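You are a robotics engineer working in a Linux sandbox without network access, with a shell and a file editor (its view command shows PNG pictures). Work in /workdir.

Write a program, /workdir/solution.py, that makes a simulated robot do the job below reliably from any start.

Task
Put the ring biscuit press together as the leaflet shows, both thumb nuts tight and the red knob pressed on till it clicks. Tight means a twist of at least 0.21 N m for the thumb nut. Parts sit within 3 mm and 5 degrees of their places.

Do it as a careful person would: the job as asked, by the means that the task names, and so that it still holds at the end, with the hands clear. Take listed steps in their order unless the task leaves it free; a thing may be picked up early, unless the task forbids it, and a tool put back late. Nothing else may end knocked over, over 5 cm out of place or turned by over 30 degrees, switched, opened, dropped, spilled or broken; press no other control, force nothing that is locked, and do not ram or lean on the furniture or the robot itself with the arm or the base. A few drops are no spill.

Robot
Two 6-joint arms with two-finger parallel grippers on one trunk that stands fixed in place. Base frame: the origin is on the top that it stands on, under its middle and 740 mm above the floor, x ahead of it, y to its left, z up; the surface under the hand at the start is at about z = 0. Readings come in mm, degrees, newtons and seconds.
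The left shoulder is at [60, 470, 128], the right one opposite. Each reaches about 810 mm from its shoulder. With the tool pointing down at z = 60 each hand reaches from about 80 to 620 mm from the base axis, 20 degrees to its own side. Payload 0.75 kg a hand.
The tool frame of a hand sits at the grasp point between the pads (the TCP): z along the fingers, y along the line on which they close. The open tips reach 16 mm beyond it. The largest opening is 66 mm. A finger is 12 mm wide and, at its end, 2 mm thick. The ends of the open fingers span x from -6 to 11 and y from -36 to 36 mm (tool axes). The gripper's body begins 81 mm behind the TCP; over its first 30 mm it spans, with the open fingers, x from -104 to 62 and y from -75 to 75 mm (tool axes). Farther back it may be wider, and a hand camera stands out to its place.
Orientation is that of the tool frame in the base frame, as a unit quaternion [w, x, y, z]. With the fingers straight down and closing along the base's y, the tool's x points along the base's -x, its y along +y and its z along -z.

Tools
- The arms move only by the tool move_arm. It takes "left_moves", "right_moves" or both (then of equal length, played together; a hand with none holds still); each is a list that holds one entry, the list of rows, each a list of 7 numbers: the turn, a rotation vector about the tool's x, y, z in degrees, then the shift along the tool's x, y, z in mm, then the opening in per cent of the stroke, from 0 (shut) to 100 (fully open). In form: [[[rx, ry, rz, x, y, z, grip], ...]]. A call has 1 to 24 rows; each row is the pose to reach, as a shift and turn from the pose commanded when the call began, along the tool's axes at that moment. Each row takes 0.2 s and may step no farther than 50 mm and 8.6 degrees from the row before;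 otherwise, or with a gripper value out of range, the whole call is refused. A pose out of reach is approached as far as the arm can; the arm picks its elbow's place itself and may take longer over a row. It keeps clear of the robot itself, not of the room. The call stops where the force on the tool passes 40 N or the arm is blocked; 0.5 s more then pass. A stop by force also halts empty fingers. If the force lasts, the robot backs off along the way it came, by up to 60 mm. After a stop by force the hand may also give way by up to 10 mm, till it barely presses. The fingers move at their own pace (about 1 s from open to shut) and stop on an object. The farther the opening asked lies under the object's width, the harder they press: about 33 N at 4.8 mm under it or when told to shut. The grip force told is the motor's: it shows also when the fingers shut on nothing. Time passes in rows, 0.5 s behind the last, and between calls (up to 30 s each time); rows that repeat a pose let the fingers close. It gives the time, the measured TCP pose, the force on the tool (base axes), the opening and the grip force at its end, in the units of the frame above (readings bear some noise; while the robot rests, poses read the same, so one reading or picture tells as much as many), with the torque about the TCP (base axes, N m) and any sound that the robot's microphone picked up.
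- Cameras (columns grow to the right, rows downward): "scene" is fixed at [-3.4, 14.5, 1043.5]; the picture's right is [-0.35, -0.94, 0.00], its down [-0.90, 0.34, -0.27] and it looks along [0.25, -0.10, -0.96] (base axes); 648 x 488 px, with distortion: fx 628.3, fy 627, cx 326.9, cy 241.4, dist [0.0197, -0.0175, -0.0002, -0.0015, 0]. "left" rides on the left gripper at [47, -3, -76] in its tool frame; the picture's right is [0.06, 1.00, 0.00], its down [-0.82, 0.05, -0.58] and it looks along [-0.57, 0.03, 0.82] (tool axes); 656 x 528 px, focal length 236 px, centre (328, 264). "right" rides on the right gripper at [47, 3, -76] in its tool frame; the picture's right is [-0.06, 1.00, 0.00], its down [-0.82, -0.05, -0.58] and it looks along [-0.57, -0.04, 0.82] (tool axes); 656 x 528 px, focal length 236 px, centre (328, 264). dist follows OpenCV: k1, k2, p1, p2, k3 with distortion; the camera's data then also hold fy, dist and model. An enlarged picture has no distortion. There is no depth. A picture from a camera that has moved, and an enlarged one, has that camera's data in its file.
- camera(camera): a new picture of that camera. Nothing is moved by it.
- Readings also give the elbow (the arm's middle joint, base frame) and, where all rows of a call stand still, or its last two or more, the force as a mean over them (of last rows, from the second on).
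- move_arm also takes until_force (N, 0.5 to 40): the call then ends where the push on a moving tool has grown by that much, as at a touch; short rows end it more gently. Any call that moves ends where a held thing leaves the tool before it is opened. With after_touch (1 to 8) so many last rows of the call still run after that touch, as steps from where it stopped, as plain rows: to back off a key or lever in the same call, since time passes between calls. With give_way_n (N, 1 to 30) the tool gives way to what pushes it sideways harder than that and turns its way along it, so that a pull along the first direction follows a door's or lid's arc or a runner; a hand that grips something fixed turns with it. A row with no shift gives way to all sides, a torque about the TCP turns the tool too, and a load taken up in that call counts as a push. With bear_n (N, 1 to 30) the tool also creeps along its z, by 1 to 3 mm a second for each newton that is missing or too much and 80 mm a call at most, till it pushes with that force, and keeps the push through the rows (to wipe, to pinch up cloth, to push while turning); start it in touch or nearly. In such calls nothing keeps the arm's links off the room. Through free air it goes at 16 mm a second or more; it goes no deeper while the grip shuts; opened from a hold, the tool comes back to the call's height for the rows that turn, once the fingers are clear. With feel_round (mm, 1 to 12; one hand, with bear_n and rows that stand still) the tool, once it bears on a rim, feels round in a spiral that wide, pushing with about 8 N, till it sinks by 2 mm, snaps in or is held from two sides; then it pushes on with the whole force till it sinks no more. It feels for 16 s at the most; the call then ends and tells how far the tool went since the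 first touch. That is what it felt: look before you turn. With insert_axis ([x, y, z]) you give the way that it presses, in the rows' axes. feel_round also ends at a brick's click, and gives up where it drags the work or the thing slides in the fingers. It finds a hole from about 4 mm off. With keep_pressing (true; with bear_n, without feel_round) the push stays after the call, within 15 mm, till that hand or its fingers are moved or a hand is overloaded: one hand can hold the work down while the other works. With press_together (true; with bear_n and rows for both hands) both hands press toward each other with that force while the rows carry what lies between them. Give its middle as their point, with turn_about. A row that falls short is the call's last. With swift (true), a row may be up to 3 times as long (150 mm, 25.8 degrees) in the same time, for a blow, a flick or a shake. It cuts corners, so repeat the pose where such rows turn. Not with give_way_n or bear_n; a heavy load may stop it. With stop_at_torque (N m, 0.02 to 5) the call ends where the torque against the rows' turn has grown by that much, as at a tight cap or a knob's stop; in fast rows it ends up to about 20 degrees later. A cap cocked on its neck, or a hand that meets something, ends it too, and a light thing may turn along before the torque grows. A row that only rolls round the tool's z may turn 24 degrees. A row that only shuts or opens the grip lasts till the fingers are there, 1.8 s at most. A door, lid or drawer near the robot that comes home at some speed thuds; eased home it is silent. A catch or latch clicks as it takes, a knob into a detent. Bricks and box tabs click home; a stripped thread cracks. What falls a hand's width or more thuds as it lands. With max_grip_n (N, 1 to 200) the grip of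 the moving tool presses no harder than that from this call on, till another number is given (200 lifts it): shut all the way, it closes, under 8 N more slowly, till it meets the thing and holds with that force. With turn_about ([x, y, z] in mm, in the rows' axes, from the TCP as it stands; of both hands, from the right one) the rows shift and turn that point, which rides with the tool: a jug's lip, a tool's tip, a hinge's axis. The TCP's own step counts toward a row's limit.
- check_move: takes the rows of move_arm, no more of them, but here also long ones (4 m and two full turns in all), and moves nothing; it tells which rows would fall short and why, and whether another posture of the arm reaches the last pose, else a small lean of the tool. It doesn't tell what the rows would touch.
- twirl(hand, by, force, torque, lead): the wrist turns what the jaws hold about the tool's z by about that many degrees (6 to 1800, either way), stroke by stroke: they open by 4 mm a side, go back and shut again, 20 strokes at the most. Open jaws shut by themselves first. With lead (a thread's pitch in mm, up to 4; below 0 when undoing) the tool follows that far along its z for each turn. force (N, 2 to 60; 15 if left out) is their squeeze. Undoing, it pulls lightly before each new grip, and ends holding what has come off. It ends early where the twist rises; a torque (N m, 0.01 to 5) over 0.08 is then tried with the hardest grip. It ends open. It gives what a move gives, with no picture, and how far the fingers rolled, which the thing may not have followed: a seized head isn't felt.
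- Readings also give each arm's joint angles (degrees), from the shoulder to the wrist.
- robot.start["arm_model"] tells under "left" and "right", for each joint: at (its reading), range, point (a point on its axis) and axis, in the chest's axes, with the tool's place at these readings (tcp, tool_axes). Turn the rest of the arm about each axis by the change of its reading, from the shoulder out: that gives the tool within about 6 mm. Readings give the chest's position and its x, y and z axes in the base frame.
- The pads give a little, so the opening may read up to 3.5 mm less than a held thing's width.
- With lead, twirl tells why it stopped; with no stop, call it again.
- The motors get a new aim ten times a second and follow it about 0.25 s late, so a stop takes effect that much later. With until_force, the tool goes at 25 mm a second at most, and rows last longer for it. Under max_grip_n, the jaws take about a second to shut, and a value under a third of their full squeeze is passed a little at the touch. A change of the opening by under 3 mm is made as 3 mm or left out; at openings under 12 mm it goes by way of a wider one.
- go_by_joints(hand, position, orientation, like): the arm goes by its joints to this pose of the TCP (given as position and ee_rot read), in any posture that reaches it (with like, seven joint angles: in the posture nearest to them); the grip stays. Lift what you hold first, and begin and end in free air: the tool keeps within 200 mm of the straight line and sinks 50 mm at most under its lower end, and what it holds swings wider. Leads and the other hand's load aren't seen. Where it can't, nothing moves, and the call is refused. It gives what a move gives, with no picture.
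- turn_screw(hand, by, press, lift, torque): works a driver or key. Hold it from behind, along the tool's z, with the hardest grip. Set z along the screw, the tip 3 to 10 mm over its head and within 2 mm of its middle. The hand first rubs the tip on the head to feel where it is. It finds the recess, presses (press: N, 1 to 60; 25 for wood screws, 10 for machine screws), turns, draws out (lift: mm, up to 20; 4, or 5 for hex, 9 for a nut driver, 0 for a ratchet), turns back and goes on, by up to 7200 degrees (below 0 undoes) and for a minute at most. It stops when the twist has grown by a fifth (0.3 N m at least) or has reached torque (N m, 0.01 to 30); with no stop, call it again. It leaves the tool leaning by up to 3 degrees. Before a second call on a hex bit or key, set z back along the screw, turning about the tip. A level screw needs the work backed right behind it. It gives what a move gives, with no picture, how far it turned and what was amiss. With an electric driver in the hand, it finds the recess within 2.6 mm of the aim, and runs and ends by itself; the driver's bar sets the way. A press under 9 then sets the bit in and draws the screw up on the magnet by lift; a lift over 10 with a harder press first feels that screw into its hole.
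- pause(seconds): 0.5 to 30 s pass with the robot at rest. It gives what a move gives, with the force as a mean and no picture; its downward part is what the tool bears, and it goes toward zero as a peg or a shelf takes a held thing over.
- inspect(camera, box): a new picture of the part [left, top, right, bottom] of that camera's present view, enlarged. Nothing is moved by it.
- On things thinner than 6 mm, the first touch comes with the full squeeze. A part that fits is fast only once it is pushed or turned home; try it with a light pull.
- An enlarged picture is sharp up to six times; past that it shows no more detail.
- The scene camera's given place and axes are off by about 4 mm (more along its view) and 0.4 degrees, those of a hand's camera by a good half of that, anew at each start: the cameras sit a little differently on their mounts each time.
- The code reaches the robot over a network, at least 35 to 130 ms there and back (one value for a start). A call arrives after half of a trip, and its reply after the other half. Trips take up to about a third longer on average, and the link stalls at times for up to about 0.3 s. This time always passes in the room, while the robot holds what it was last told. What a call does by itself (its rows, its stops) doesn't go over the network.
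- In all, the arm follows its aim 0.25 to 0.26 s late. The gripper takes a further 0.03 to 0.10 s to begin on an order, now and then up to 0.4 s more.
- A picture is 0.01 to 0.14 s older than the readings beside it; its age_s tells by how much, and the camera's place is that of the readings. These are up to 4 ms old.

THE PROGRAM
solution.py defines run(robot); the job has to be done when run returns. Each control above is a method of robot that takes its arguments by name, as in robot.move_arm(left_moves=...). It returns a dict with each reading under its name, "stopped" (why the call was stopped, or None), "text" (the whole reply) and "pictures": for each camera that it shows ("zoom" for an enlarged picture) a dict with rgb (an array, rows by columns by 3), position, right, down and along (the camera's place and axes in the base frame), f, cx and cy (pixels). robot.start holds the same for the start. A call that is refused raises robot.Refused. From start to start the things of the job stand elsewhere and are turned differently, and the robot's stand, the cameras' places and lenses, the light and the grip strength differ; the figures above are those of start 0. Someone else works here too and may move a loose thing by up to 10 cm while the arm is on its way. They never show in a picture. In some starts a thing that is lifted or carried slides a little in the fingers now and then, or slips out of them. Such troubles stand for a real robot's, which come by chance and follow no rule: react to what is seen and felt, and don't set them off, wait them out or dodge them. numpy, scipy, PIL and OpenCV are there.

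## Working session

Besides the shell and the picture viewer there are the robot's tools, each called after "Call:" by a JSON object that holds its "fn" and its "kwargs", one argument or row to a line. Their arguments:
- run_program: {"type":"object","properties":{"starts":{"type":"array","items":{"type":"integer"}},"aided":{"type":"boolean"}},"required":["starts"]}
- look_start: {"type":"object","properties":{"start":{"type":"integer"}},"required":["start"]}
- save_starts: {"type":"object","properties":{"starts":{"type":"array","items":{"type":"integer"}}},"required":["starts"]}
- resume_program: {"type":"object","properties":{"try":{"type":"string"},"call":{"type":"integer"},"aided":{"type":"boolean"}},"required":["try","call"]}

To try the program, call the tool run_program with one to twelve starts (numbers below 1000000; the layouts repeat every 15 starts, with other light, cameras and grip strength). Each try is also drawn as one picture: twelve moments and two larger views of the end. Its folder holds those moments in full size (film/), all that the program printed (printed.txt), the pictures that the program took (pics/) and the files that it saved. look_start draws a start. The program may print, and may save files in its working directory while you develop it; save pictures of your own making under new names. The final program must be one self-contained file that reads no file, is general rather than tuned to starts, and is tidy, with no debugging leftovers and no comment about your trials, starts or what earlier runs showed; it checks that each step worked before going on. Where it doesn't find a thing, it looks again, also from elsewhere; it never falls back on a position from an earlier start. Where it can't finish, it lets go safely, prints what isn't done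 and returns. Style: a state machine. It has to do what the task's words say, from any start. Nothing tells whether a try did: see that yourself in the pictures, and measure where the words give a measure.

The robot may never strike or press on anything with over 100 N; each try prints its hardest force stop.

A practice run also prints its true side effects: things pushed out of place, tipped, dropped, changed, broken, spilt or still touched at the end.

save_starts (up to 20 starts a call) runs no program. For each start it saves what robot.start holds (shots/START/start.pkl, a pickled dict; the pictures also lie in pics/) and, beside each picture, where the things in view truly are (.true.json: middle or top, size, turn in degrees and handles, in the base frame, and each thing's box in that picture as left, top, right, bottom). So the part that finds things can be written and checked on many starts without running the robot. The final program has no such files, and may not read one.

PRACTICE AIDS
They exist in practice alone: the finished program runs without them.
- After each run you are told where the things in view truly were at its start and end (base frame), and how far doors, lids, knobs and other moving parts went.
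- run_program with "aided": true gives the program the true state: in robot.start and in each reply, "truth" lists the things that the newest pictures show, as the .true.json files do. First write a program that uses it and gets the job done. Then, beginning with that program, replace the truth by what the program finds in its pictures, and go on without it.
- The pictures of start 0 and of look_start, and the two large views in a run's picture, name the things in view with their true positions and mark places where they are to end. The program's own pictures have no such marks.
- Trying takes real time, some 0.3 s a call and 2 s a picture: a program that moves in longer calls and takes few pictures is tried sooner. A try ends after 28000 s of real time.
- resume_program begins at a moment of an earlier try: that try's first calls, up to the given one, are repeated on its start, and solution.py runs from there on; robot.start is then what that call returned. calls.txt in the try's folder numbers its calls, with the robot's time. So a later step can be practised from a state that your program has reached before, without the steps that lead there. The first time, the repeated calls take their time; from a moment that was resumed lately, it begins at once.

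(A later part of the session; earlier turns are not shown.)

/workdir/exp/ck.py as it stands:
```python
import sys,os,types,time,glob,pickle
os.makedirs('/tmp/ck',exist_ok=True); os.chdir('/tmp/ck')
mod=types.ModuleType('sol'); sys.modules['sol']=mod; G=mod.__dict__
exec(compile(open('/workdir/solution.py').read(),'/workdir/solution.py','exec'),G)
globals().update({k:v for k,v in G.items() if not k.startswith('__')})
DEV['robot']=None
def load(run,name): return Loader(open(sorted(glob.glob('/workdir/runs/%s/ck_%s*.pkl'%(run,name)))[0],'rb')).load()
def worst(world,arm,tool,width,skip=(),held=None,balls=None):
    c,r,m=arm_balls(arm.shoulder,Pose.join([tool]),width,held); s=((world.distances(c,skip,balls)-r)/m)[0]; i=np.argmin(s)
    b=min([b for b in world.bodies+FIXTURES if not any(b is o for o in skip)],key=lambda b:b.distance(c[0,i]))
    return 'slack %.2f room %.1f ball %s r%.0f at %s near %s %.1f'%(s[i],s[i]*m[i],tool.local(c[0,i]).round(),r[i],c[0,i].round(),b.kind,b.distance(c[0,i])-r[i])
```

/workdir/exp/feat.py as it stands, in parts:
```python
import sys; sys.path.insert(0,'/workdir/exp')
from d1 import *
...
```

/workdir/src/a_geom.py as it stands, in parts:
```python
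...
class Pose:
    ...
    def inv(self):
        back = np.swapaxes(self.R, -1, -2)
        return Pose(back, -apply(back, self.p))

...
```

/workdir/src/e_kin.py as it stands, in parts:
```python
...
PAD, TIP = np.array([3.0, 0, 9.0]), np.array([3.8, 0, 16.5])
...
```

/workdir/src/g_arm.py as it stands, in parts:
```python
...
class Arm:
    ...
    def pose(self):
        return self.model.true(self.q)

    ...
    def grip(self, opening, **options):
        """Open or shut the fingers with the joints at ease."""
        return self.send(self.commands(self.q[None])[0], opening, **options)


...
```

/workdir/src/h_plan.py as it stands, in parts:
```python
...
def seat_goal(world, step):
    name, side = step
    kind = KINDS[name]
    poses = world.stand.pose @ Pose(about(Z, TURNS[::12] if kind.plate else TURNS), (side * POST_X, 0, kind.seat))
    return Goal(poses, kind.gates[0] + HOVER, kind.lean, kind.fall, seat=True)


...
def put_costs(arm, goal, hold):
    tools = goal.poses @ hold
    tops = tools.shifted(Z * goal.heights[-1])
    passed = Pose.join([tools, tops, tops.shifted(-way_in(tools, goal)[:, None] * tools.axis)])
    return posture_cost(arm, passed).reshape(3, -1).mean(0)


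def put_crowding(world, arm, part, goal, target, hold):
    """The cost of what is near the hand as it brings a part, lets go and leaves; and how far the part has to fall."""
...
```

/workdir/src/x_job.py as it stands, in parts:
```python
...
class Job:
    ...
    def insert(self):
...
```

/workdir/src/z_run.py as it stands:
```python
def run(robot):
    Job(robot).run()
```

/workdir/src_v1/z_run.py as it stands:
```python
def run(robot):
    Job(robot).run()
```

```bash
cd /workdir && export OMP_NUM_THREADS=1 OPENBLAS_NUM_THREADS=1; cat > /tmp/a.py <<'E'
import sys; sys.path.insert(0,'/workdir/exp')
from ck import *
j=load('020_start8','127_carry'); w=j.world; arm=j.arm; goal=seat_goal(w,('cup',0))
for hold in (arm.held.pose.inv(),j.grip.in_hand.inv()):
  c=put_costs(arm,goal,hold); print(hold(PAD))
  for i in range(24):
    if np.isfinite(c[i]): print(i,'%.1f'%c[i],np.round(put_crowding(w,arm,arm.load,goal,goal.poses[i],hold),1),worst(w,arm,goal.poses[i]@hold,64))
E
python /tmp/a.py; grep -h "in hand" runs/020*/log.txt | sed -E 's/.*in hand: //' | awk 'NR%2==1' | head -0; grep -h -E "plan .*seat|STATE check_hold" -A0 runs/020*/log.txt | wc -l; for s in 7 12 14 8; do grep -E "plan |in hand" runs/020_start$s/log.txt | awk '/plan/{match($0,/plan [a-z]+/); k=substr($0,RSTART+5,RLENGTH-5); match($0,/pad \[[^]]*\]/); printf "\n%s %s:",k,substr($0,RSTART,RLENGTH); next}{match($0,/pad \[[^]]*\]/); printf " %s",substr($0,RSTART+4,RLENGTH-4)}'; done | sed -E 's/ +/ /g' | sort | cut -c1-120
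```

```text
[ 0.99  1.04 22.66]
5 0.5 [inf  0.] slack -0.63 room -2.8 ball [-13.  47. -30.] r10 at [390.  69. 133.] near stand -2.8
6 0.3 [inf  0.] slack -0.39 room -0.4 ball [  8. -34.  15.] r1 at [399. -13.  86.] near yoke -0.4
7 0.2 [inf  0.] slack -0.38 room -2.2 ball [-18. -49. -44.] r10 at [391. -34. 146.] near stand -2.2
8 0.2 [inf  0.] slack -2.01 room -13.2 ball [-17. -50. -54.] r13 at [399. -38. 152.] near stand -13.2
9 0.3 [inf  0.] slack -1.77 room -10.1 ball [ 16. -49. -44.] r10 at [402. -47. 122.] near stand -10.1
10 0.2 [inf  0.] slack -1.38 room -11.0 ball [-10. -32. -93.] r14 at [397. -50. 175.] near stand -11.0
11 0.1 [inf  0.] slack -2.16 room -17.3 ball [-10. -16. -93.] r14 at [399. -44. 175.] near stand -17.3
12 0.2 [inf  0.] slack -2.29 room -18.3 ball [-10.   0. -93.] r14 at [399. -42. 175.] near stand -18.3
13 0.2 [inf  0.] slack -2.14 room -17.1 ball [-10.  16. -93.] r14 at [400. -44. 175.] near stand -17.1
14 0.6 [inf  0.] slack -1.36 room -10.8 ball [-10.  32. -93.] r14 at [402. -50. 175.] near stand -10.8
[ 0.   0.  24.5]
5 0.5 [inf  0.] slack -0.46 room -2.1 ball [-13.  47. -30.] r10 at [388.  69. 135.] near stand -2.1
6 0.3 [0.2 0. ] slack 1.60 room 1.6 ball [ 8. 34. 15.] r1 at [393.  53.  88.] near yoke 1.6
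7 0.3 [inf  0.] slack -0.46 room -2.1 ball [-13. -47. -30.] r10 at [396. -31. 135.] near stand -2.1
8 0.2 [inf  0.] slack -2.16 room -14.3 ball [-17. -50. -54.] r13 at [398. -39. 154.] near stand -14.3
9 0.3 [inf  0.] slack -1.56 room -8.9 ball [ 16. -49. -44.] r10 at [402. -48. 124.] near stand -8.9
10 0.3 [inf  0.] slack -1.21 room -9.6 ball [-10. -32. -93.] r14 at [397. -51. 177.] near stand -9.6
11 0.1 [inf  0.] slack -1.99 room -15.9 ball [-10. -16. -93.] r14 at [399. -46. 177.] near stand -15.9
12 0.2 [inf  0.] slack -2.26 room -18.1 ball [-10.  -0. -93.] r14 at [400. -43. 177.] near stand -18.1
13 0.2 [inf  0.] slack -1.99 room -15.9 ball [-10.  16. -93.] r14 at [401. -45. 177.] near stand -15.9
14 0.6 [inf  0.] slack -1.21 room -9.6 ball [-10.  32. -93.] r14 at [404. -51. 177.] near stand -9.6
205

barrel pad [-0. 0. 66.]: [ 0.23 0.79 66.1 ] [ 0.45 0.85 65.88] [-0.26 0.88 66. ]
barrel pad [-0. 0. 66.]: [ 0.46 0. 65.16] [ 1.31 0.11 64.6 ]
barrel pad [-0. 0. 66.]: [ 1.22 -0.62 65.57] [ 1.6 -0.66 65.26] [ 1.69 -0.74 65.36]
barrel pad [-0. 0. 66.]: [-0.16 0.06 65.36] [-0.76 0.21 65.83]
bridge pad [ 0. 0. 11.38]: [ 1.2 0.01 11.37] [ 1.45 -1.67 11.59]
bridge pad [ 0. 0. 11.38]: [-0.13 0.03 10.54] [-0.24 -1.21 10.82]
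bridge pad [ 0. 0. 11.97]: [-0.46 -0.05 11.58] [-0.2 -0.57 10.88]
bridge pad [ 8. 0. 11.25]: [ 8.22 -0.02 10.39]
bridge pad [-0. 0. 11.74]: [ 0.36 0.07 11.28] [ 1.24 0.74 10.63] [ 0.94 0.15 10.28]
cup pad [ 0. 0. 24.5]: [ 0.43 0.19 24.03]
cup pad [ 0. 0. 24.5]: [ 0.88 1.11 23.87] [ 1.27 1.16 23.91]
cup pad [ 0. 0. 24.5]: [ 0.99 1.04 22.66]
cup pad [ 0. 0. 24.5]: [ 1.21 -0.63 23.88] [ 1.46 -0.64 23.82]
cup pad [ 0. 0. 24.5]: [-0.07 0.05 24.27] [ 0.29 0.13 24.13]
cup pad [ 0. 0. 24.5]: [-0.23 0.23 23. ] [ 0.27 0.34 23.14]
die pad [-0. 0. 27.]: [ 0.9 0.08 26.29] [ 1.85 0.12 25.87]
die pad [-0. 0. 27.]: [ 2.15 -0.57 26.05] [ 2.27 -0.6 25.67]
die pad [-0. 0. 27.]: [-0.13 0.14 27.27] [ 0.86 0.61 26.86]
die pad [-0. 0. 27.]: [-0.34 0.81 27.72] [ 0.67 1.37 27.31]
dish pad [ 0. 0. 17.]: [ 0.01 0.02 17.61] [ 0.05 0.04 17.74]
dish pad [ 0. 0. 17.]: [ 0.41 -0.62 17.83] [ 0.51 -0.64 17.76]
dish pad [ 0. 0. 17.]: [-0.06 0.78 17.55] [-0.12 0.83 17.74]
dish pad [ 0. 0. 17.]: [-0.64 0.03 18.18] [-0.61 0.16 18.22]
knob pad [ 0. 0. 21.]: [ 0.28 -0.64 20.24] [ 0.56 -0.68 20.31]
knob pad [ 0. 0. 21.]: [-0.11 0.08 21.1 ] [ 0.81 0.31 21.4 ]
knob pad [-0. 0. 21.]: [-0.15 0.17 21.36] [ 0.36 0.04 20.77]
nut pad [ 0. 0. 12.]: [ 0.52 0.12 12.55] [-0.44 -0.02 13.95]
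nut pad [ 0. 0. 12.]: [-2.29 -0.11 12.24] [-1.98 -0.18 12.41]
nut pad [ 0. 0. 12.]: [-2.58 -0.14 12.06] [-3.02 0.03 12.27]
nut pad [-0. 0. 12.]: [ 0.43 -0.04 11.91] [-0.63 -0.12 12.8 ]
nut pad [-0. 0. 12.]: [ 1.48 0.1 13.59] [ 1.34 0.04 14.04]
nut pad [-0. 0. 12.]: [ 1.82 0.04 13.66] [ 0.94 0.05 14.74]
nut pad [-0. 0. 12.]: [-0.27 -0.04 12.23] [-1.66 -0.06 13.67]
nut pad [-0. 0. 12.]: [-1.66 0.02 12.32] [-2.04 0.25 14.18]
plunger pad [ 0. 0. 85.]: [-2.84 0.86 84.99] [-2.1 0.84 87.93]
plunger pad [-0. 0. 85.]: [ 0.21 0.14 85.13] [ 0.87 0.32 84.76]
plunger pad [-0. 0. 85.]: [ 0.47 -0.6 85.78] [ 2.33 -0.74 83.62]
plunger pad [-0. 0. 85.]: [-0.08 0.03 86.26] [ 1.38 0.22 84.65]
sleeve pad [ 0. 0. 68.]:
sleeve pad [ 0. 0. 68.]: [ 0.11 0.03 68.56] [ 1.97 0.46 68.08] [ 2.12 -0.35 68.54] [ 1.89 -0.41 68.63] [ 1.61 -0.38 68.7
sleeve pad [ 0. 0. 68.]: [ 0.64 -0.14 68.03] [ 1.1 -0.06 68.26]
sleeve pad [ 0. 0. 68.]: [-0. -0.2 66.33] [ 1.37 -0.3 66.36]
sleeve pad [-0. 0. 68.]:
sleeve pad [-0. 0. 68.]: [ 0.47 0.04 67.81] [ 1.36 -0.02 67.49]
sleeve pad [-0. 0. 68.]: [ 0.56 0.02 68.1 ] [ 1.24 -0.15 67.91]
sleeve pad [-0. 0. 68.]: [-0.01 0.03 67.53] [ 1.27 -0.22 67.38] [ 1.31 -0.27 67.27]
sleeve pad [-0. 0. 68.]: [-1.19 -0.14 67.57] [-1.23 -0.16 67.77]
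sleeve pad [-0. 0. 68.]: [-1.29 -0.1 66.98] [-0.84 -0.09 66.93]
yoke pad [ 0. 0. 11.05]: [ 0.21 -0.18 11.93]
yoke pad [ 0. 0. 11.05]: [-0.11 -0.13 11.23] [-0.23 1.05 8.79] [-0.11 0.54 10.15]
yoke pad [-0. 0. 10.73]: [ 0.58 -0.1 11.02] [0.63 0.73 8.79]
yoke pad [-0. 0. 10.73]: [0.47 0.1 9.46] [0.57 0.08 7.86] [0.29 0.64 8.85]
yoke pad [-16. 0. 11.38]: [-15.24 -0.25 10.67] [-15.11 -0.34 10.77]
```

```bash
cd /workdir && ls && wc -l src/* && cat build.sh
```

```text
__pycache__
build.sh
exp
lg.sh
mont.py
pics
runs
shots
solution.py
src
src_v1
start0
sub.py
view
worlds
   134 src/a_geom.py
   211 src/b_shapes.py
    62 src/c_parts.py
   247 src/d_fit.py
   211 src/d_search.py
    79 src/e_kin.py
    74 src/f_model.py
   131 src/g_arm.py
   407 src/h_plan.py
   111 src/i_rig.py
   577 src/x_job.py
   139 src/y_dev.py
     2 src/z_run.py
  2385 total
#!/bin/bash
# ./build.sh            -> final solution.py ; ./build.sh dev [extra files] -> with logging
cd /workdir
if [ "$1" = dev ]; then shift; cat src/[a-x]_*.py src/y_dev.py "$@" exp/trace.py > solution.py
else cat src/[a-x]_*.py src/z_run.py > solution.py; fi
python -m py_compile solution.py
```

```bash
cd /workdir && cat src/x_job.py
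```

```text
# ---------------------------------------------------------------- the job

STOCK = [('leaflet', 1), ('board', 2), ('knob', 1), ('cup', 1), ('yoke', 1), ('bridge', 1), ('dish', 1), ('plunger', 1),
         ('sleeve', 2), ('die', 1), ('nut', 2), ('barrel', 1)]
STATIONS = [(300, 250), (470, 280), (140, 170), (280, 480), (400, 40)]
RECEIVERS = {'cup': 'yoke', 'die': 'cup', 'barrel': 'cup', 'plunger': 'barrel', 'bridge': 'plunger', 'knob': 'plunger'}
SEEN = 0.42
FREE_TURN = NUT_TRAVEL / PITCH * 360 + 60
TIGHT = 0.21 + 0.07
FAULTS = (Trouble, ValueError, IndexError, np.linalg.LinAlgError, cv2.error)


def box(xs, ys, zs=(0, 60)):
    return np.array([(x, y, z) for x in xs for y in ys for z in zs], float)


class Job:
    """The state machine. Each state is a method that returns the next one."""

    def __init__(self, robot):
        self.rig, self.world = Rig(robot), World()
        self.done, self.troubles, self.shunned, self.stations = [], Counter(), [], []
        self.step, self.picks, self.turned = LEAFLET_ORDER[0], Counter(), Counter()
        self.arm = self.grip = self.target = self.turning = None
        self.fall, self.gates, self.attempts, self.twists = 0.0, [], 0, []

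    def run(self):
        state = self.rise
        while state:
            try:
                state = state()
            except FAULTS as trouble:
                print('Trouble at the %s: %s' % (self.step[0], trouble))
                self.troubles[self.step] += 1
                state = self.recover if self.troubles[self.step] <= 6 else self.finish

    # ------------------------------------------------------------ moving and looking

    def go(self, arm, pose, skip=()):
        stopped = arm.travel(route(self.world, arm, pose, skip))
        if stopped or (arm.held and not arm.holding):
            raise Trouble('the %s arm: %s' % (arm.side, stopped or 'what it held is gone'))

    def park(self, arm):
        side = np.sign(arm.shoulder[1])
        pose = Pose(tool_rotation(-80 * side, 20), (290, 420 * side, 300))
        if max(arm.pose.gap(pose)) > 25:
            self.go(arm, pose)

    def park_both(self):
        """Park the higher hand first; a hand that finds no way out is first drawn back and up a little."""
        for arm in sorted(self.rig.arms, key=lambda arm: -arm.pose.p[2]):
            try:
                self.park(arm)
            except Trouble:
                arm.line(arm.pose.shifted(30 * Z - 30 * arm.pose.axis))
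        for arm in self.rig.arms:
            self.park(arm)

    def make_room(self, worker, poses, point=None):
        """Bring the idle hand out of the working hand's way, and if it can to where it sees a point from the side."""
        arm, busy = self.rig.other(worker), space_of(worker, Pose.join([worker.pose, *poses]))
        ahead = unit(flat(poses[-1].axis) + 0.3 * flat(-poses[-1].R[:, 0]))
        clear = self.world.slack(arm, Pose.join([arm.pose]), OPEN, balls=busy)[0] > 2

        def cost_of(sights):
            return 4 * (unit(flat(sights)) @ ahead) ** 2 + ((angle(sights, -Z) - 65) / 20) ** 2

        if point is not None:
            camera = self.rig.camera(arm)
            across, down, depth = camera.local(point)
            if clear and cost_of(point - camera.p) < 1.5 and -0.9 < down / depth < -0.2 and abs(across / depth) < 0.6 \
                    and 0 < depth < 400:
                return
            with suppress(Trouble):
                return self.go(arm, plan_look(self.world, arm, point, 270, cost_of, busy))
        if not clear:
            self.park(arm)

    def anchor(self, arm, view, others=(), marks=()):
        """Learn from the press in a picture where the hand's camera truly was; tells whether it could."""
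        press = self.world.press
        doubt = arm.model.expected(arm.q, press[0].middle)
        for leeway in (0, within((12, 12, 1), (0.3, 0.3, 4))):
            fit = locate([view], [*press, *marks], [*others, *self.world.loose], doubt + leeway)
            if fit.score > SEEN and fit.count > 60:
                arm.model.learn(arm.q, fit)
                view.camera, view.screens = self.rig.camera(arm), self.rig.screens(arm)
                return True
        return False

    def press_views(self, point, others=()):
        """Pictures of the press round a point from both hands, as far as they see it."""
        posts = self.world.stand.pose([(-POST_X, 0, 190), (POST_X, 0, 190), (0, 0, 30)])
        arms = (self.arm, self.rig.other(self.arm))
        views = [self.rig.snap(arms[0]), self.rig.snap(arms[1], np.vstack([posts, point]), 20)]
        views = [view for arm, view in zip(arms, views) if self.anchor(arm, view, others)]
        if not views:
            raise Trouble('the stand is not seen')
        return views

    # ------------------------------------------------------------ states: finding the things

    def rise(self):
        for arm in self.rig.arms:
            arm.line(arm.pose.shifted(Z * max(300 - arm.pose.p[2], 0)), pace=25)
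        return self.survey

    def survey(self):
        """Look over the table from the scene's camera and from both hands, parked at its sides."""
        rig, world = self.rig, self.world
        self.park_both()
        scene = rig.snap(None, box((20, 620), (-540, 520)), grain=0.75)
        hands = [rig.snap(arm, box((60, 560), np.sign(arm.shoulder[1]) * np.array([-60, 440])), grain=0.85)
                 for arm in rig.arms]
        if not self.find_stand([scene]) and not world.stand and not self.find_stand(hands):
            self.stations = self.stations or list(STATIONS)
            x, y = self.stations.pop(0)
            for arm in rig.arms:
                self.go(arm, Pose(tool_rotation(0, 10), (x, np.sign(arm.shoulder[1]) * np.clip(y, 200, 420), 340)))
            if not self.find_stand([rig.snap(None, box((20, 620), (-540, 520)), grain=0.75)]):
                raise Trouble('the stand is not found')
            return self.survey
        for arm, view in zip(rig.arms, hands):
            if not self.anchor(arm, view):
                self.look_at(arm, world.stand.middle)
        self.take_stock([scene, *hands])
        self.stations = [(arm, point) for point in STATIONS for arm in rig.arms]
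        return self.search

    def find_stand(self, views):
        """Find the stand, and let what is on it follow if it has been moved."""
        world = self.world
        if world.stand:
            fit = locate(views, world.press, world.loose, within((15, 15, 2), (0.3, 0.3, 5)))
            found = world.stand.moved(fit.motion) if fit.score > SEEN else None
        if not world.stand or not found:
            best = find(views, 'stand', World())
            if not best or best.quality < 0.3:
                return False
            found = best.body
        eye, yaw = views[0].camera.p, heading(found.pose.R[:, 0])
        middle = found.pose(Z * 19)
        pose = Pose(about(Z, yaw), flat(eye + (middle - eye) * (eye[2] - 19) / (eye[2] - middle[2])))
        world.stand = world.stand or Body('stand', pose)
        if world.stand.pose.R[:, 0] @ pose.R[:, 0] < 0:
            pose = pose @ Pose(about(Z, 180))
        if max(world.stand.pose.gap(pose)) > 3:
            motion = pose @ world.stand.pose.inv()
            for body in world.press:
                body.pose = motion @ body.pose
        return True

    def look_at(self, arm, point):
        """Look down on a place from well above it."""
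        pose = plan_look(self.world, arm, point, 360, lambda sights: ((angle(sights, -Z) - 25) / 20) ** 2,
                         space_of(self.rig.other(arm)))
        self.go(arm, pose)
        view = self.rig.snap(arm, point[None], 220, grain=0.85)
        self.anchor(arm, view)
        return view

    def missing(self, kind):
        return dict(STOCK)[kind] - sum(body.kind == kind for body in self.world.bodies)

    def take_stock(self, views):
        """Forget the things that the pictures do not bear out, and search them for those that are missing."""
        world = self.world
        for kind, _ in STOCK:
            store = world.loose if kind in KINDS else world.others
            for body in [body for body in store if body.kind == kind]:
                store.remove(body)
                found = weigh(views, body, world, within((5, 5, 3), 3 if kind in KINDS else (0.4, 0.4, 2)))
                if found.gain > -0.5:
                    store.append(found.body if found.quality > 0.55 else body)
        for kind, _ in STOCK:
            for _ in range(self.missing(kind)):
                found = find(views, kind, world)
                if not found or found.gain < 0.6:
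                    break
                (world.loose if kind in KINDS else world.others).append(found.body)

    def search(self):
        """As long as a thing is missing, look from one more place."""
        if not any(self.missing(kind) for kind, _ in STOCK) or not self.stations:
            return self.choose
        arm, (x, y) = self.stations.pop(0)
        with suppress(Trouble):
            self.park(self.rig.other(arm))
            view = self.look_at(arm, np.array([x, y * np.sign(arm.shoulder[1]), 20]))
            self.take_stock([view, self.rig.snap(None, box((20, 620), (-540, 520)), grain=0.75)])
        return self.search

    # ------------------------------------------------------------ states: taking a part

    def choose(self):
        """Take up the leaflet's next step: plan to bring its part, or first to put down what hinders that."""
        world, arms = self.world, self.rig.arms
        if len(self.done) == len(LEAFLET_ORDER):
            return self.finish
        self.step = LEAFLET_ORDER[len(self.done)]
        name, goal = self.step[0], seat_goal(world, self.step)
        if self.step in world.placed:
            return {'nut': self.reach_nut, 'knob': self.press_knob}.get(name, self.tick_off)
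        parts = sorted((body for body in world.loose if body.kind == name), key=lambda body: norm(body.middle - goal.poses.p[0]))
        self.picks[self.step] += 1
        if not parts or self.picks[self.step] > 14:
            raise Trouble('it is not found, or not to be had')
        near = sorted((body for body in world.loose if body.kind != name), key=lambda body: body.distance(parts[0].middle))
        plans = [partial(plan_aside, part=body) for body in near if world.on_stand(body)]
        plans += [partial(plan_grip, part=part, goal=goal) for part in parts]
        plans += [partial(plan_aside, part=part, goal=goal) for part in parts]
        plans += [partial(plan_aside, part=body) for body in near[:2] if body.distance(parts[0].middle) < 110]
        self.grip = next(filter(None, (plan(world, arms, shunned=self.shunned) for plan in plans)), None)
        if not self.grip:
            world.loose.remove(parts[0])
            world.ghosts.append(parts[0])
            raise Trouble('no way to take it')
        self.arm = self.grip.arm
        return self.reach

    def tick_off(self):
        self.done.append(self.step)
        self.shunned = []
        return self.choose

    def reach(self):
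        """Bring the open hand before the part."""
        arm, grip = self.arm, self.grip
        put, before = grip.target @ grip.in_hand.inv(), grip.pick.shifted(-APPROACH * grip.pick.axis)
        entry = put.shifted(Z * grip.goal.heights[-1])
        self.make_room(arm, [before, put, entry], (entry @ grip.in_hand).p if grip.goal.seat else None)
        arm.opening = gape(grip.part.kind, 16)
        self.shunned.append(grip.pick)
        self.go(arm, before)
        self.shunned.pop()
        return self.inspect_part

    def inspect_part(self):
        """See the part from close by, since it may lie otherwise than it seemed, or have been moved."""
        arm, grip, world, part = self.arm, self.grip, self.world, self.grip.part
        whole, close = self.rig.snap(arm), self.rig.snap(arm, corners(part), 15)
        world.loose.remove(part)
        found = weigh([close], part, world, within((8, 8, 4), 5))
        if found.quality < 0.75:
            other = find([whole], part.kind, world, part.middle, 140)
            if other and not alike(other.body, found.body):
                other = weigh([self.rig.snap(arm, corners(other.body), 15)], other.body, world, within((3, 3, 4), 5))
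                found = max(found, other, key=lambda each: each.gain - 1e3 * (each.quality < 0.35))
        if found.quality < 0.35:
            world.ghosts.append(part)
            raise Trouble('the %s is not where it seemed to be' % part.kind)
        old, part.pose = part.at(part.pose), found.body.pose
        world.loose.append(part)
        tilt = angle(old.pose.axis, part.pose.axis)
        if KINDS[part.kind].plate:
            motion = part.pose @ old.pose.inv()
        else:
            motion = Pose(swing(old.pose.axis, part.pose.axis)).turned(np.eye(3), old.middle)
            motion = motion.shifted(part.middle - motion(old.middle))
        grip.pick = motion @ grip.pick
        sunk = max(sketch_of(part.kind).rested(Pose.join([part.pose]), world)[0].p[0, 2] - part.pose.p[2], 0)
        if tilt > 12 or old.pose.gap(motion @ old.pose)[1] > 12 or norm(part.middle - old.middle) > 22 \
                or not np.isfinite(pick_crowding(world, arm, part, grip.pick.shifted(Z * (sunk + 1)))):
            part.pose = part.pose.shifted(Z * sunk)
            return self.choose
        return self.grasp

    def grasp(self):
        arm, grip, world, part = self.arm, self.grip, self.world, self.grip.part
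        self.shunned.append(grip.pick)
        arm.settle(grip.pick.shifted(-25 * grip.pick.axis), tries=1)
        arm.line(grip.pick.shifted(-3 * grip.pick.axis), pace=9)
        arm.line(grip.pick)
        arm.grip(0)
        if not arm.spans(part.kind):
            arm.grip(gape(part.kind, 16))
            arm.line(grip.pick.shifted(-APPROACH * grip.pick.axis))
            raise Trouble('the fingers did not close on the %s' % part.kind)
        planned = arm.pose.inv() @ grip.pick
        arm.held = part.at((planned @ grip.in_hand).shifted(-Y * planned(PAD)[1]))
        world.loose.remove(part)
        if part.kind == 'sleeve' and abs(part.pose.axis[2]) > 0.99 and 48 < part.middle[2] < 56:
            world.others.append(Body('peg', Pose(p=flat(part.middle) + 6 * Z)))
        return self.lift

    def lift(self):
        """Lift the part straight up, off the posts if it is on them; under an arm's foot, draw it out first."""
        arm, load = self.arm, self.arm.load
        kind, balls = KINDS[load.kind], filling(load)
        height = APPROACH
        if self.world.on_stand(load) and load.pose.p[2] > kind.seat - 5:
            height = max(height, kind.seat + kind.gates[0] + HOVER - load.pose.p[2])
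        for foot in FIXTURES[-2:]:
            overlap = 12 - np.min(foot.distance(flat(balls[:, :3]) + 50 * Z) - balls[:, 3])
            if overlap > 0:
                arm.line(arm.pose.shifted(6 * Z))
                arm.line(arm.pose.shifted(3 * Z + overlap * unit(flat(load.middle - foot.middle))))
        if arm.line(arm.pose.shifted(Z * height)) or not arm.holding:
            raise Trouble('the %s did not come up' % load.kind)
        return self.check_hold

    def check_hold(self):
        """See how the part sits in the fingers before it is carried."""
        arm = self.arm
        self.see_load([self.rig.snap(arm, corners(arm.load), 15)])
        return self.carry

    def see_load(self, views):
        arm, load = self.arm, self.arm.load
        fits = []
        for doubt in (within(2.5, 5), within(6, 14)):
            fits.append(locate(views, [load], self.world.bodies, doubt, arm.pose(PAD)))
            if fits[0].score > 0.55:
                break
        fit = max(fits, key=lambda each: each.score)
        if fit.score < 0.36:
            raise Trouble('the %s is not seen in the hand' % load.kind)
        arm.held = load.moved(arm.pose.inv() @ fit.motion)

    # ------------------------------------------------------------ states: putting it in place

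    def tool_for(self, height, offset=0 * Z):
        """The tool's pose that holds the part at a height over its target."""
        return self.target.shifted(Z * height + offset) @ self.arm.held.pose.inv()

    def height(self):
        return self.arm.load.pose.p[2] - self.target.p[2]

    def carry(self):
        arm, goal, hold = self.arm, self.grip.goal, self.arm.held.pose.inv()
        put = plan_put(self.world, arm, arm.load, goal, hold)
        if not put:
            return self.set_aside
        self.target = put[0]
        self.fall = put_crowding(self.world, arm, arm.load, goal, self.target, hold)[1]
        self.make_room(arm, [self.tool_for(0), self.tool_for(goal.heights[-1])])
        self.go(arm, self.tool_for(goal.heights[-1] + 3))
        if not goal.seat:
            return self.put_down
        self.gates, self.attempts = list(KINDS[arm.held.kind].gates), 0
        return self.align

    def set_aside(self):
        """Find a place on the table for the part as it is held; failing that, take it back to where it was."""
        arm, grip = self.arm, self.grip
        for goal in table_goals(self.world, arm.load):
            if plan_put(self.world, arm, arm.load, goal, arm.held.pose.inv()):
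                grip.goal = goal
                return self.carry
        self.target = sketch_of(arm.held.kind).rested(Pose.join([grip.pick @ arm.held.pose]), self.world)[0][0]
        self.go(arm, self.tool_for(APPROACH))
        return self.put_down

    def put_down(self):
        arm = self.arm
        with suppress(Trouble):
            self.see_load([self.rig.snap(arm, corners(arm.load), 15)])
        arm.line(self.tool_for(7))
        arm.line(self.tool_for(-2.5), pace=4, free=False)
        self.world.loose.append(arm.load.at(Pose(arm.load.pose.R, flat(arm.load.pose.p) + Z * self.target.p[2])))
        self.let_go(-45 * arm.pose.axis)
        return self.choose

    def let_go(self, away):
        arm, name = self.arm, self.arm.held.kind
        arm.held = None
        arm.grip(gape(name, 8))
        arm.line(arm.pose.shifted(away), pace=15)

    def receiver(self):
        return self.world.placed.get((RECEIVERS.get(self.step[0]), 0))

    def align(self):
        """See from both hands how the part sits in the fingers and where its way in lies."""
        arm, world, receiver = self.arm, self.world, self.receiver()
        views = self.press_views(np.vstack([corners(arm.load), self.target.p + Z * self.gates[0]]), [arm.load])
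        self.see_load(views)
        if receiver:
            others = [body for body in world.bodies if body is not receiver] + [arm.load]
            found = refine(views, [receiver], others, within((0.7, 0.7, 0.3), 0.4), receiver.middle)
            receiver.pose = found.motion @ receiver.pose
        if angle(arm.load.pose.axis, Z) > 12:
            if self.attempts > 2 or len(self.gates) < len(KINDS[self.step[0]].gates):
                raise Trouble('it has turned in the fingers')
            self.attempts += 1
            return self.carry
        if not KINDS[self.step[0]].plate:
            self.target = Pose(swing(arm.load.pose.axis, Z) @ arm.load.pose.R, self.target.p)
        return self.insert

    def pass_gate(self, gate, offset):
        """Line the part up just over a hole or a post and lower it with a light push; stir it if it catches."""
        arm, plate = self.arm, KINDS[self.step[0]].plate
        points = [(-POST_X, 0, 0), (POST_X, 0, 0)] if plate else [(0, 0, 0)]
        for above in (6, 4.5, 3.5, 3, 2.5):
            arm.line(self.tool_for(gate + above, offset))
            if norm(flat(arm.load.pose(points) - self.target(points) - offset)).max() < 1.1 - above / 8:
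                break
        below = max(gate - 7, -3)
        pushing = self.tool_for(below, offset)
        stopped = arm.line(pushing, pace=4, free=False)
        for width in (1.3, 2.6)[:1 + self.attempts]:
            if stopped or self.height() < max(below, 0) + 3:
                break
            phases = np.arange(22) * 45.0
            sizes = width * np.sin(np.linspace(0.3, np.pi, 22)) ** 0.5
            turns = about(Z, plate * np.degrees(sizes / POST_X) * 0.6 * level(phases * 0.6)[:, 1])
            stopped = arm.follow(pushing.turned(turns, self.target.p).shifted(level(phases) * sizes[:, None]), free=False)
        if not arm.holding:
            raise Trouble('it has left the fingers')
        return self.height() < max(below, 0) + 3

    def insert(self):
        arm, receiver, kind = self.arm, self.receiver(), KINDS[self.step[0]]
        self.rig.sounds = ''
        while self.gates:
            first = receiver and len(self.gates) == len(kind.gates)
            offset = flat(receiver.pose(Z * receiver.shape.high[2]) - self.target.p) if first else 0 * Z
            if not self.pass_gate(self.gates[0], offset):
                self.attempts += 1
                if self.attempts > 4:
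                    raise Trouble('it does not go in')
                arm.line(self.tool_for(self.gates[0] + 5, offset))
                return self.align
            self.gates.pop(0)
        if self.height() > self.fall + 1:
            arm.line(self.tool_for(self.fall - 2), pace=8, free=False)
        self.let_go(Z * (POST_TOP + 25 - arm.pose.p[2]) if kind.plate else -45 * arm.pose.axis)
        return self.verify

    def verify(self):
        """See whether the part has come to its seat; if not, it counts as loose and is taken again."""
        world, name = self.world, self.step[0]
        part = Body(name, self.target)
        views = self.press_views(corners(part), [part])
        fit = locate(views, [part], world.bodies, within(1.5, 1.5))
        if fit.score < 0.6:
            rise = 4 + self.fall / 2
            higher = locate(views, [part.at(part.pose.shifted(Z * rise))], world.bodies, within((4, 4, rise), 5))
            if higher.score > fit.score + 0.1:
                fit, fit.motion = higher, higher.motion @ Pose(p=Z * rise)
        if fit.score < 0.3:
            raise Trouble('it is not seen in its place')
        errors = np.abs(change_of(fit.motion, part.middle)) - 1.5 * np.sqrt(np.diag(fit.doubt))
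        part.pose = fit.motion @ part.pose
        if np.any(errors[:5] > (2.6, 2.6, 3, 3.2, 3.2)):
            world.loose.append(part)
        else:
            world.placed[self.step] = part
        return self.choose

    # ------------------------------------------------------------ states: the nuts and the knob

    def reach_nut(self):
        """Bring a hand round the nut, at the beginning of its swing."""
        nut = self.world.placed[self.step]
        point = seat_goal(self.world, self.step).poses.p[0] + 12.5 * Z
        self.turning = turning = plan_turning(self.world, self.rig.arms, nut, point)
        self.arm = arm = turning.arm
        above = turning.tools(0, -40)
        self.make_room(arm, [turning.tools(np.linspace(0, turning.arc, 6)), above], point)
        arm.opening, self.twists = turning.GAPE, []
        self.go(arm, above)
        self.anchor(arm, self.rig.snap(arm))
        arm.line(turning.tools(0, self.nut_drop()))
        return self.spin

    def nut_drop(self, turn=0):
        return np.minimum((self.turned[self.step] + turn) / 360 * PITCH, NUT_TRAVEL)

    def twist(self):
        """The twist that the nut takes from the hand, the wrist's friction included."""
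        return self.arm.torque @ self.arm.pose.axis / self.arm.pose.axis[2]

    def swing_hand(self, start, end, opening):
        """Open or shut the fingers, then swing the hand quickly about the nut."""
        arm = self.arm
        turns = np.linspace(start, end, int(abs(end - start) / 24) + 2)[1:]
        tools = self.turning.tools(turns, self.nut_drop(turns * (end > start)))
        stopped = arm.send(Pose.join([arm.sent, arm.commands(arm.model.joints(tools))[0]]), opening, swift=True)
        if stopped or (opening == 0 and not arm.spans('nut')):
            raise Trouble('the hand lost its hold on it: %s' % stopped)

    def spin(self):
        """Run the nut down its thread by one quick stroke."""
        self.arm.settle(self.turning.tools(0, self.nut_drop()), within=2.5, tries=2)
        arc = min(self.turning.arc, FREE_TURN - self.turned[self.step])
        if arc < 30:
            return self.tighten
        self.swing_hand(0, arc, 0)
        self.turned[self.step] = FREE_TURN if self.twist() > 0.22 else self.turned[self.step] + arc
        self.swing_hand(arc, 0, self.turning.GAPE)
        return self.spin

    def tighten(self):
        """Turn the nut on in small steps, till its twist has twice been read as tight."""
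        arm, turn = self.arm, 0.0
        arm.grip(0)
        while sum(twist > TIGHT for twist in self.twists) < 2 and sum(twist > 0.16 for twist in self.twists) < 10:
            stride = 8 if max(self.twists[-3:], default=0) > 0.13 else 22
            if turn + stride > self.turning.arc:
                self.turned[self.step] += turn
                self.swing_hand(turn, 0, self.turning.GAPE)
                if self.turned[self.step] > FREE_TURN + 1500:
                    raise Trouble('it does not come tight')
                return self.spin
            turn += stride
            stopped = arm.follow(self.turning.tools(turn - stride * np.array([2, 1, 0]) / 3, NUT_TRAVEL), free=False)
            if stopped or not arm.spans('nut'):
                raise Trouble('the hand lost its hold on it: %s' % stopped)
            self.twists.append(self.twist())
        arm.grip(self.turning.GAPE)
        arm.line(arm.pose.shifted(45 * Z))
        return self.check_nut

    def check_nut(self):
        """The nut has to be down on the bridge, and to have taken enough twist."""
        nut, seat = self.world.placed.pop(self.step), seat_goal(self.world, self.step).poses[0]
        nut.pose = seat.shifted(-NUT_TRAVEL * Z)
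        fit = locate(self.press_views(corners(nut), [nut]), [nut], self.world.bodies, within((0.7, 0.7, 3), 1))
        self.world.placed[self.step] = nut
        gap = change_of(fit.motion, nut.middle)[2]
        if max(self.twists) < TIGHT - 0.03 or (fit.score > 0.5 and gap > 3):
            self.turned[self.step] = FREE_TURN - max(gap - 1.5, 0) / PITCH * 360
            raise Trouble('it is not tight')
        print('A nut is tight: the twist was read as %.2f N m.' % max(self.twists))
        return self.tick_off

    def press_knob(self):
        """Push on the knob with the shut fingertips, ever harder, till it is heard to snap on."""
        knob = self.world.placed[self.step]
        if 'snap' not in self.rig.sounds:
            self.arm, touch = arm, touch = plan_push(self.world, self.rig.arms, knob, knob.pose(Z * knob.shape.high[2]))
            self.make_room(arm, [touch])
            arm.opening = 0
            self.go(arm, touch.shifted(25 * Z))
            self.anchor(arm, self.rig.snap(arm))
            arm.settle(touch.shifted(7 * Z), within=2, tries=2)
            for depth in np.arange(2, 45, 4.0):
                stopped = arm.follow(touch.shifted(np.outer([2 - depth, -depth], Z)), free=False, hold=2)
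                if stopped or 'snap' in self.rig.sounds or arm.force[2] > 33:
                    break
            arm.line(touch.shifted(35 * Z), free=False)
        if 'snap' not in self.rig.sounds:
            raise Trouble('it did not click')
        return self.tick_off

    # ------------------------------------------------------------ states: trouble and the end

    def recover(self):
        """Put down what is still held, or else draw back and look afresh."""
        arm = self.arm
        if arm and arm.holding:
            if self.world.on_stand(arm.load):
                self.lift()
            return self.set_aside
        if arm and (arm.held or arm.opening == 0):
            arm.grip(gape(arm.held.kind, 8) if arm.held else Turning.GAPE)
            arm.held = None
        for arm in self.rig.arms:
            arm.opening = OPEN if arm.pose.p[2] > 260 else arm.opening
        return self.survey

    def finish(self):
        """Let go of anything that is held, take the hands clear and tell what is left undone."""
        with suppress(*FAULTS):
            if self.arm and self.arm.holding:
                state = self.recover
                while state != self.choose:
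                    state = state()
        with suppress(*FAULTS):
            self.park_both()
        undone = [name for name, _ in LEAFLET_ORDER[len(self.done):]]
        print('Not done: %s.' % ', '.join(undone) if undone else 'The press is put together.')
```

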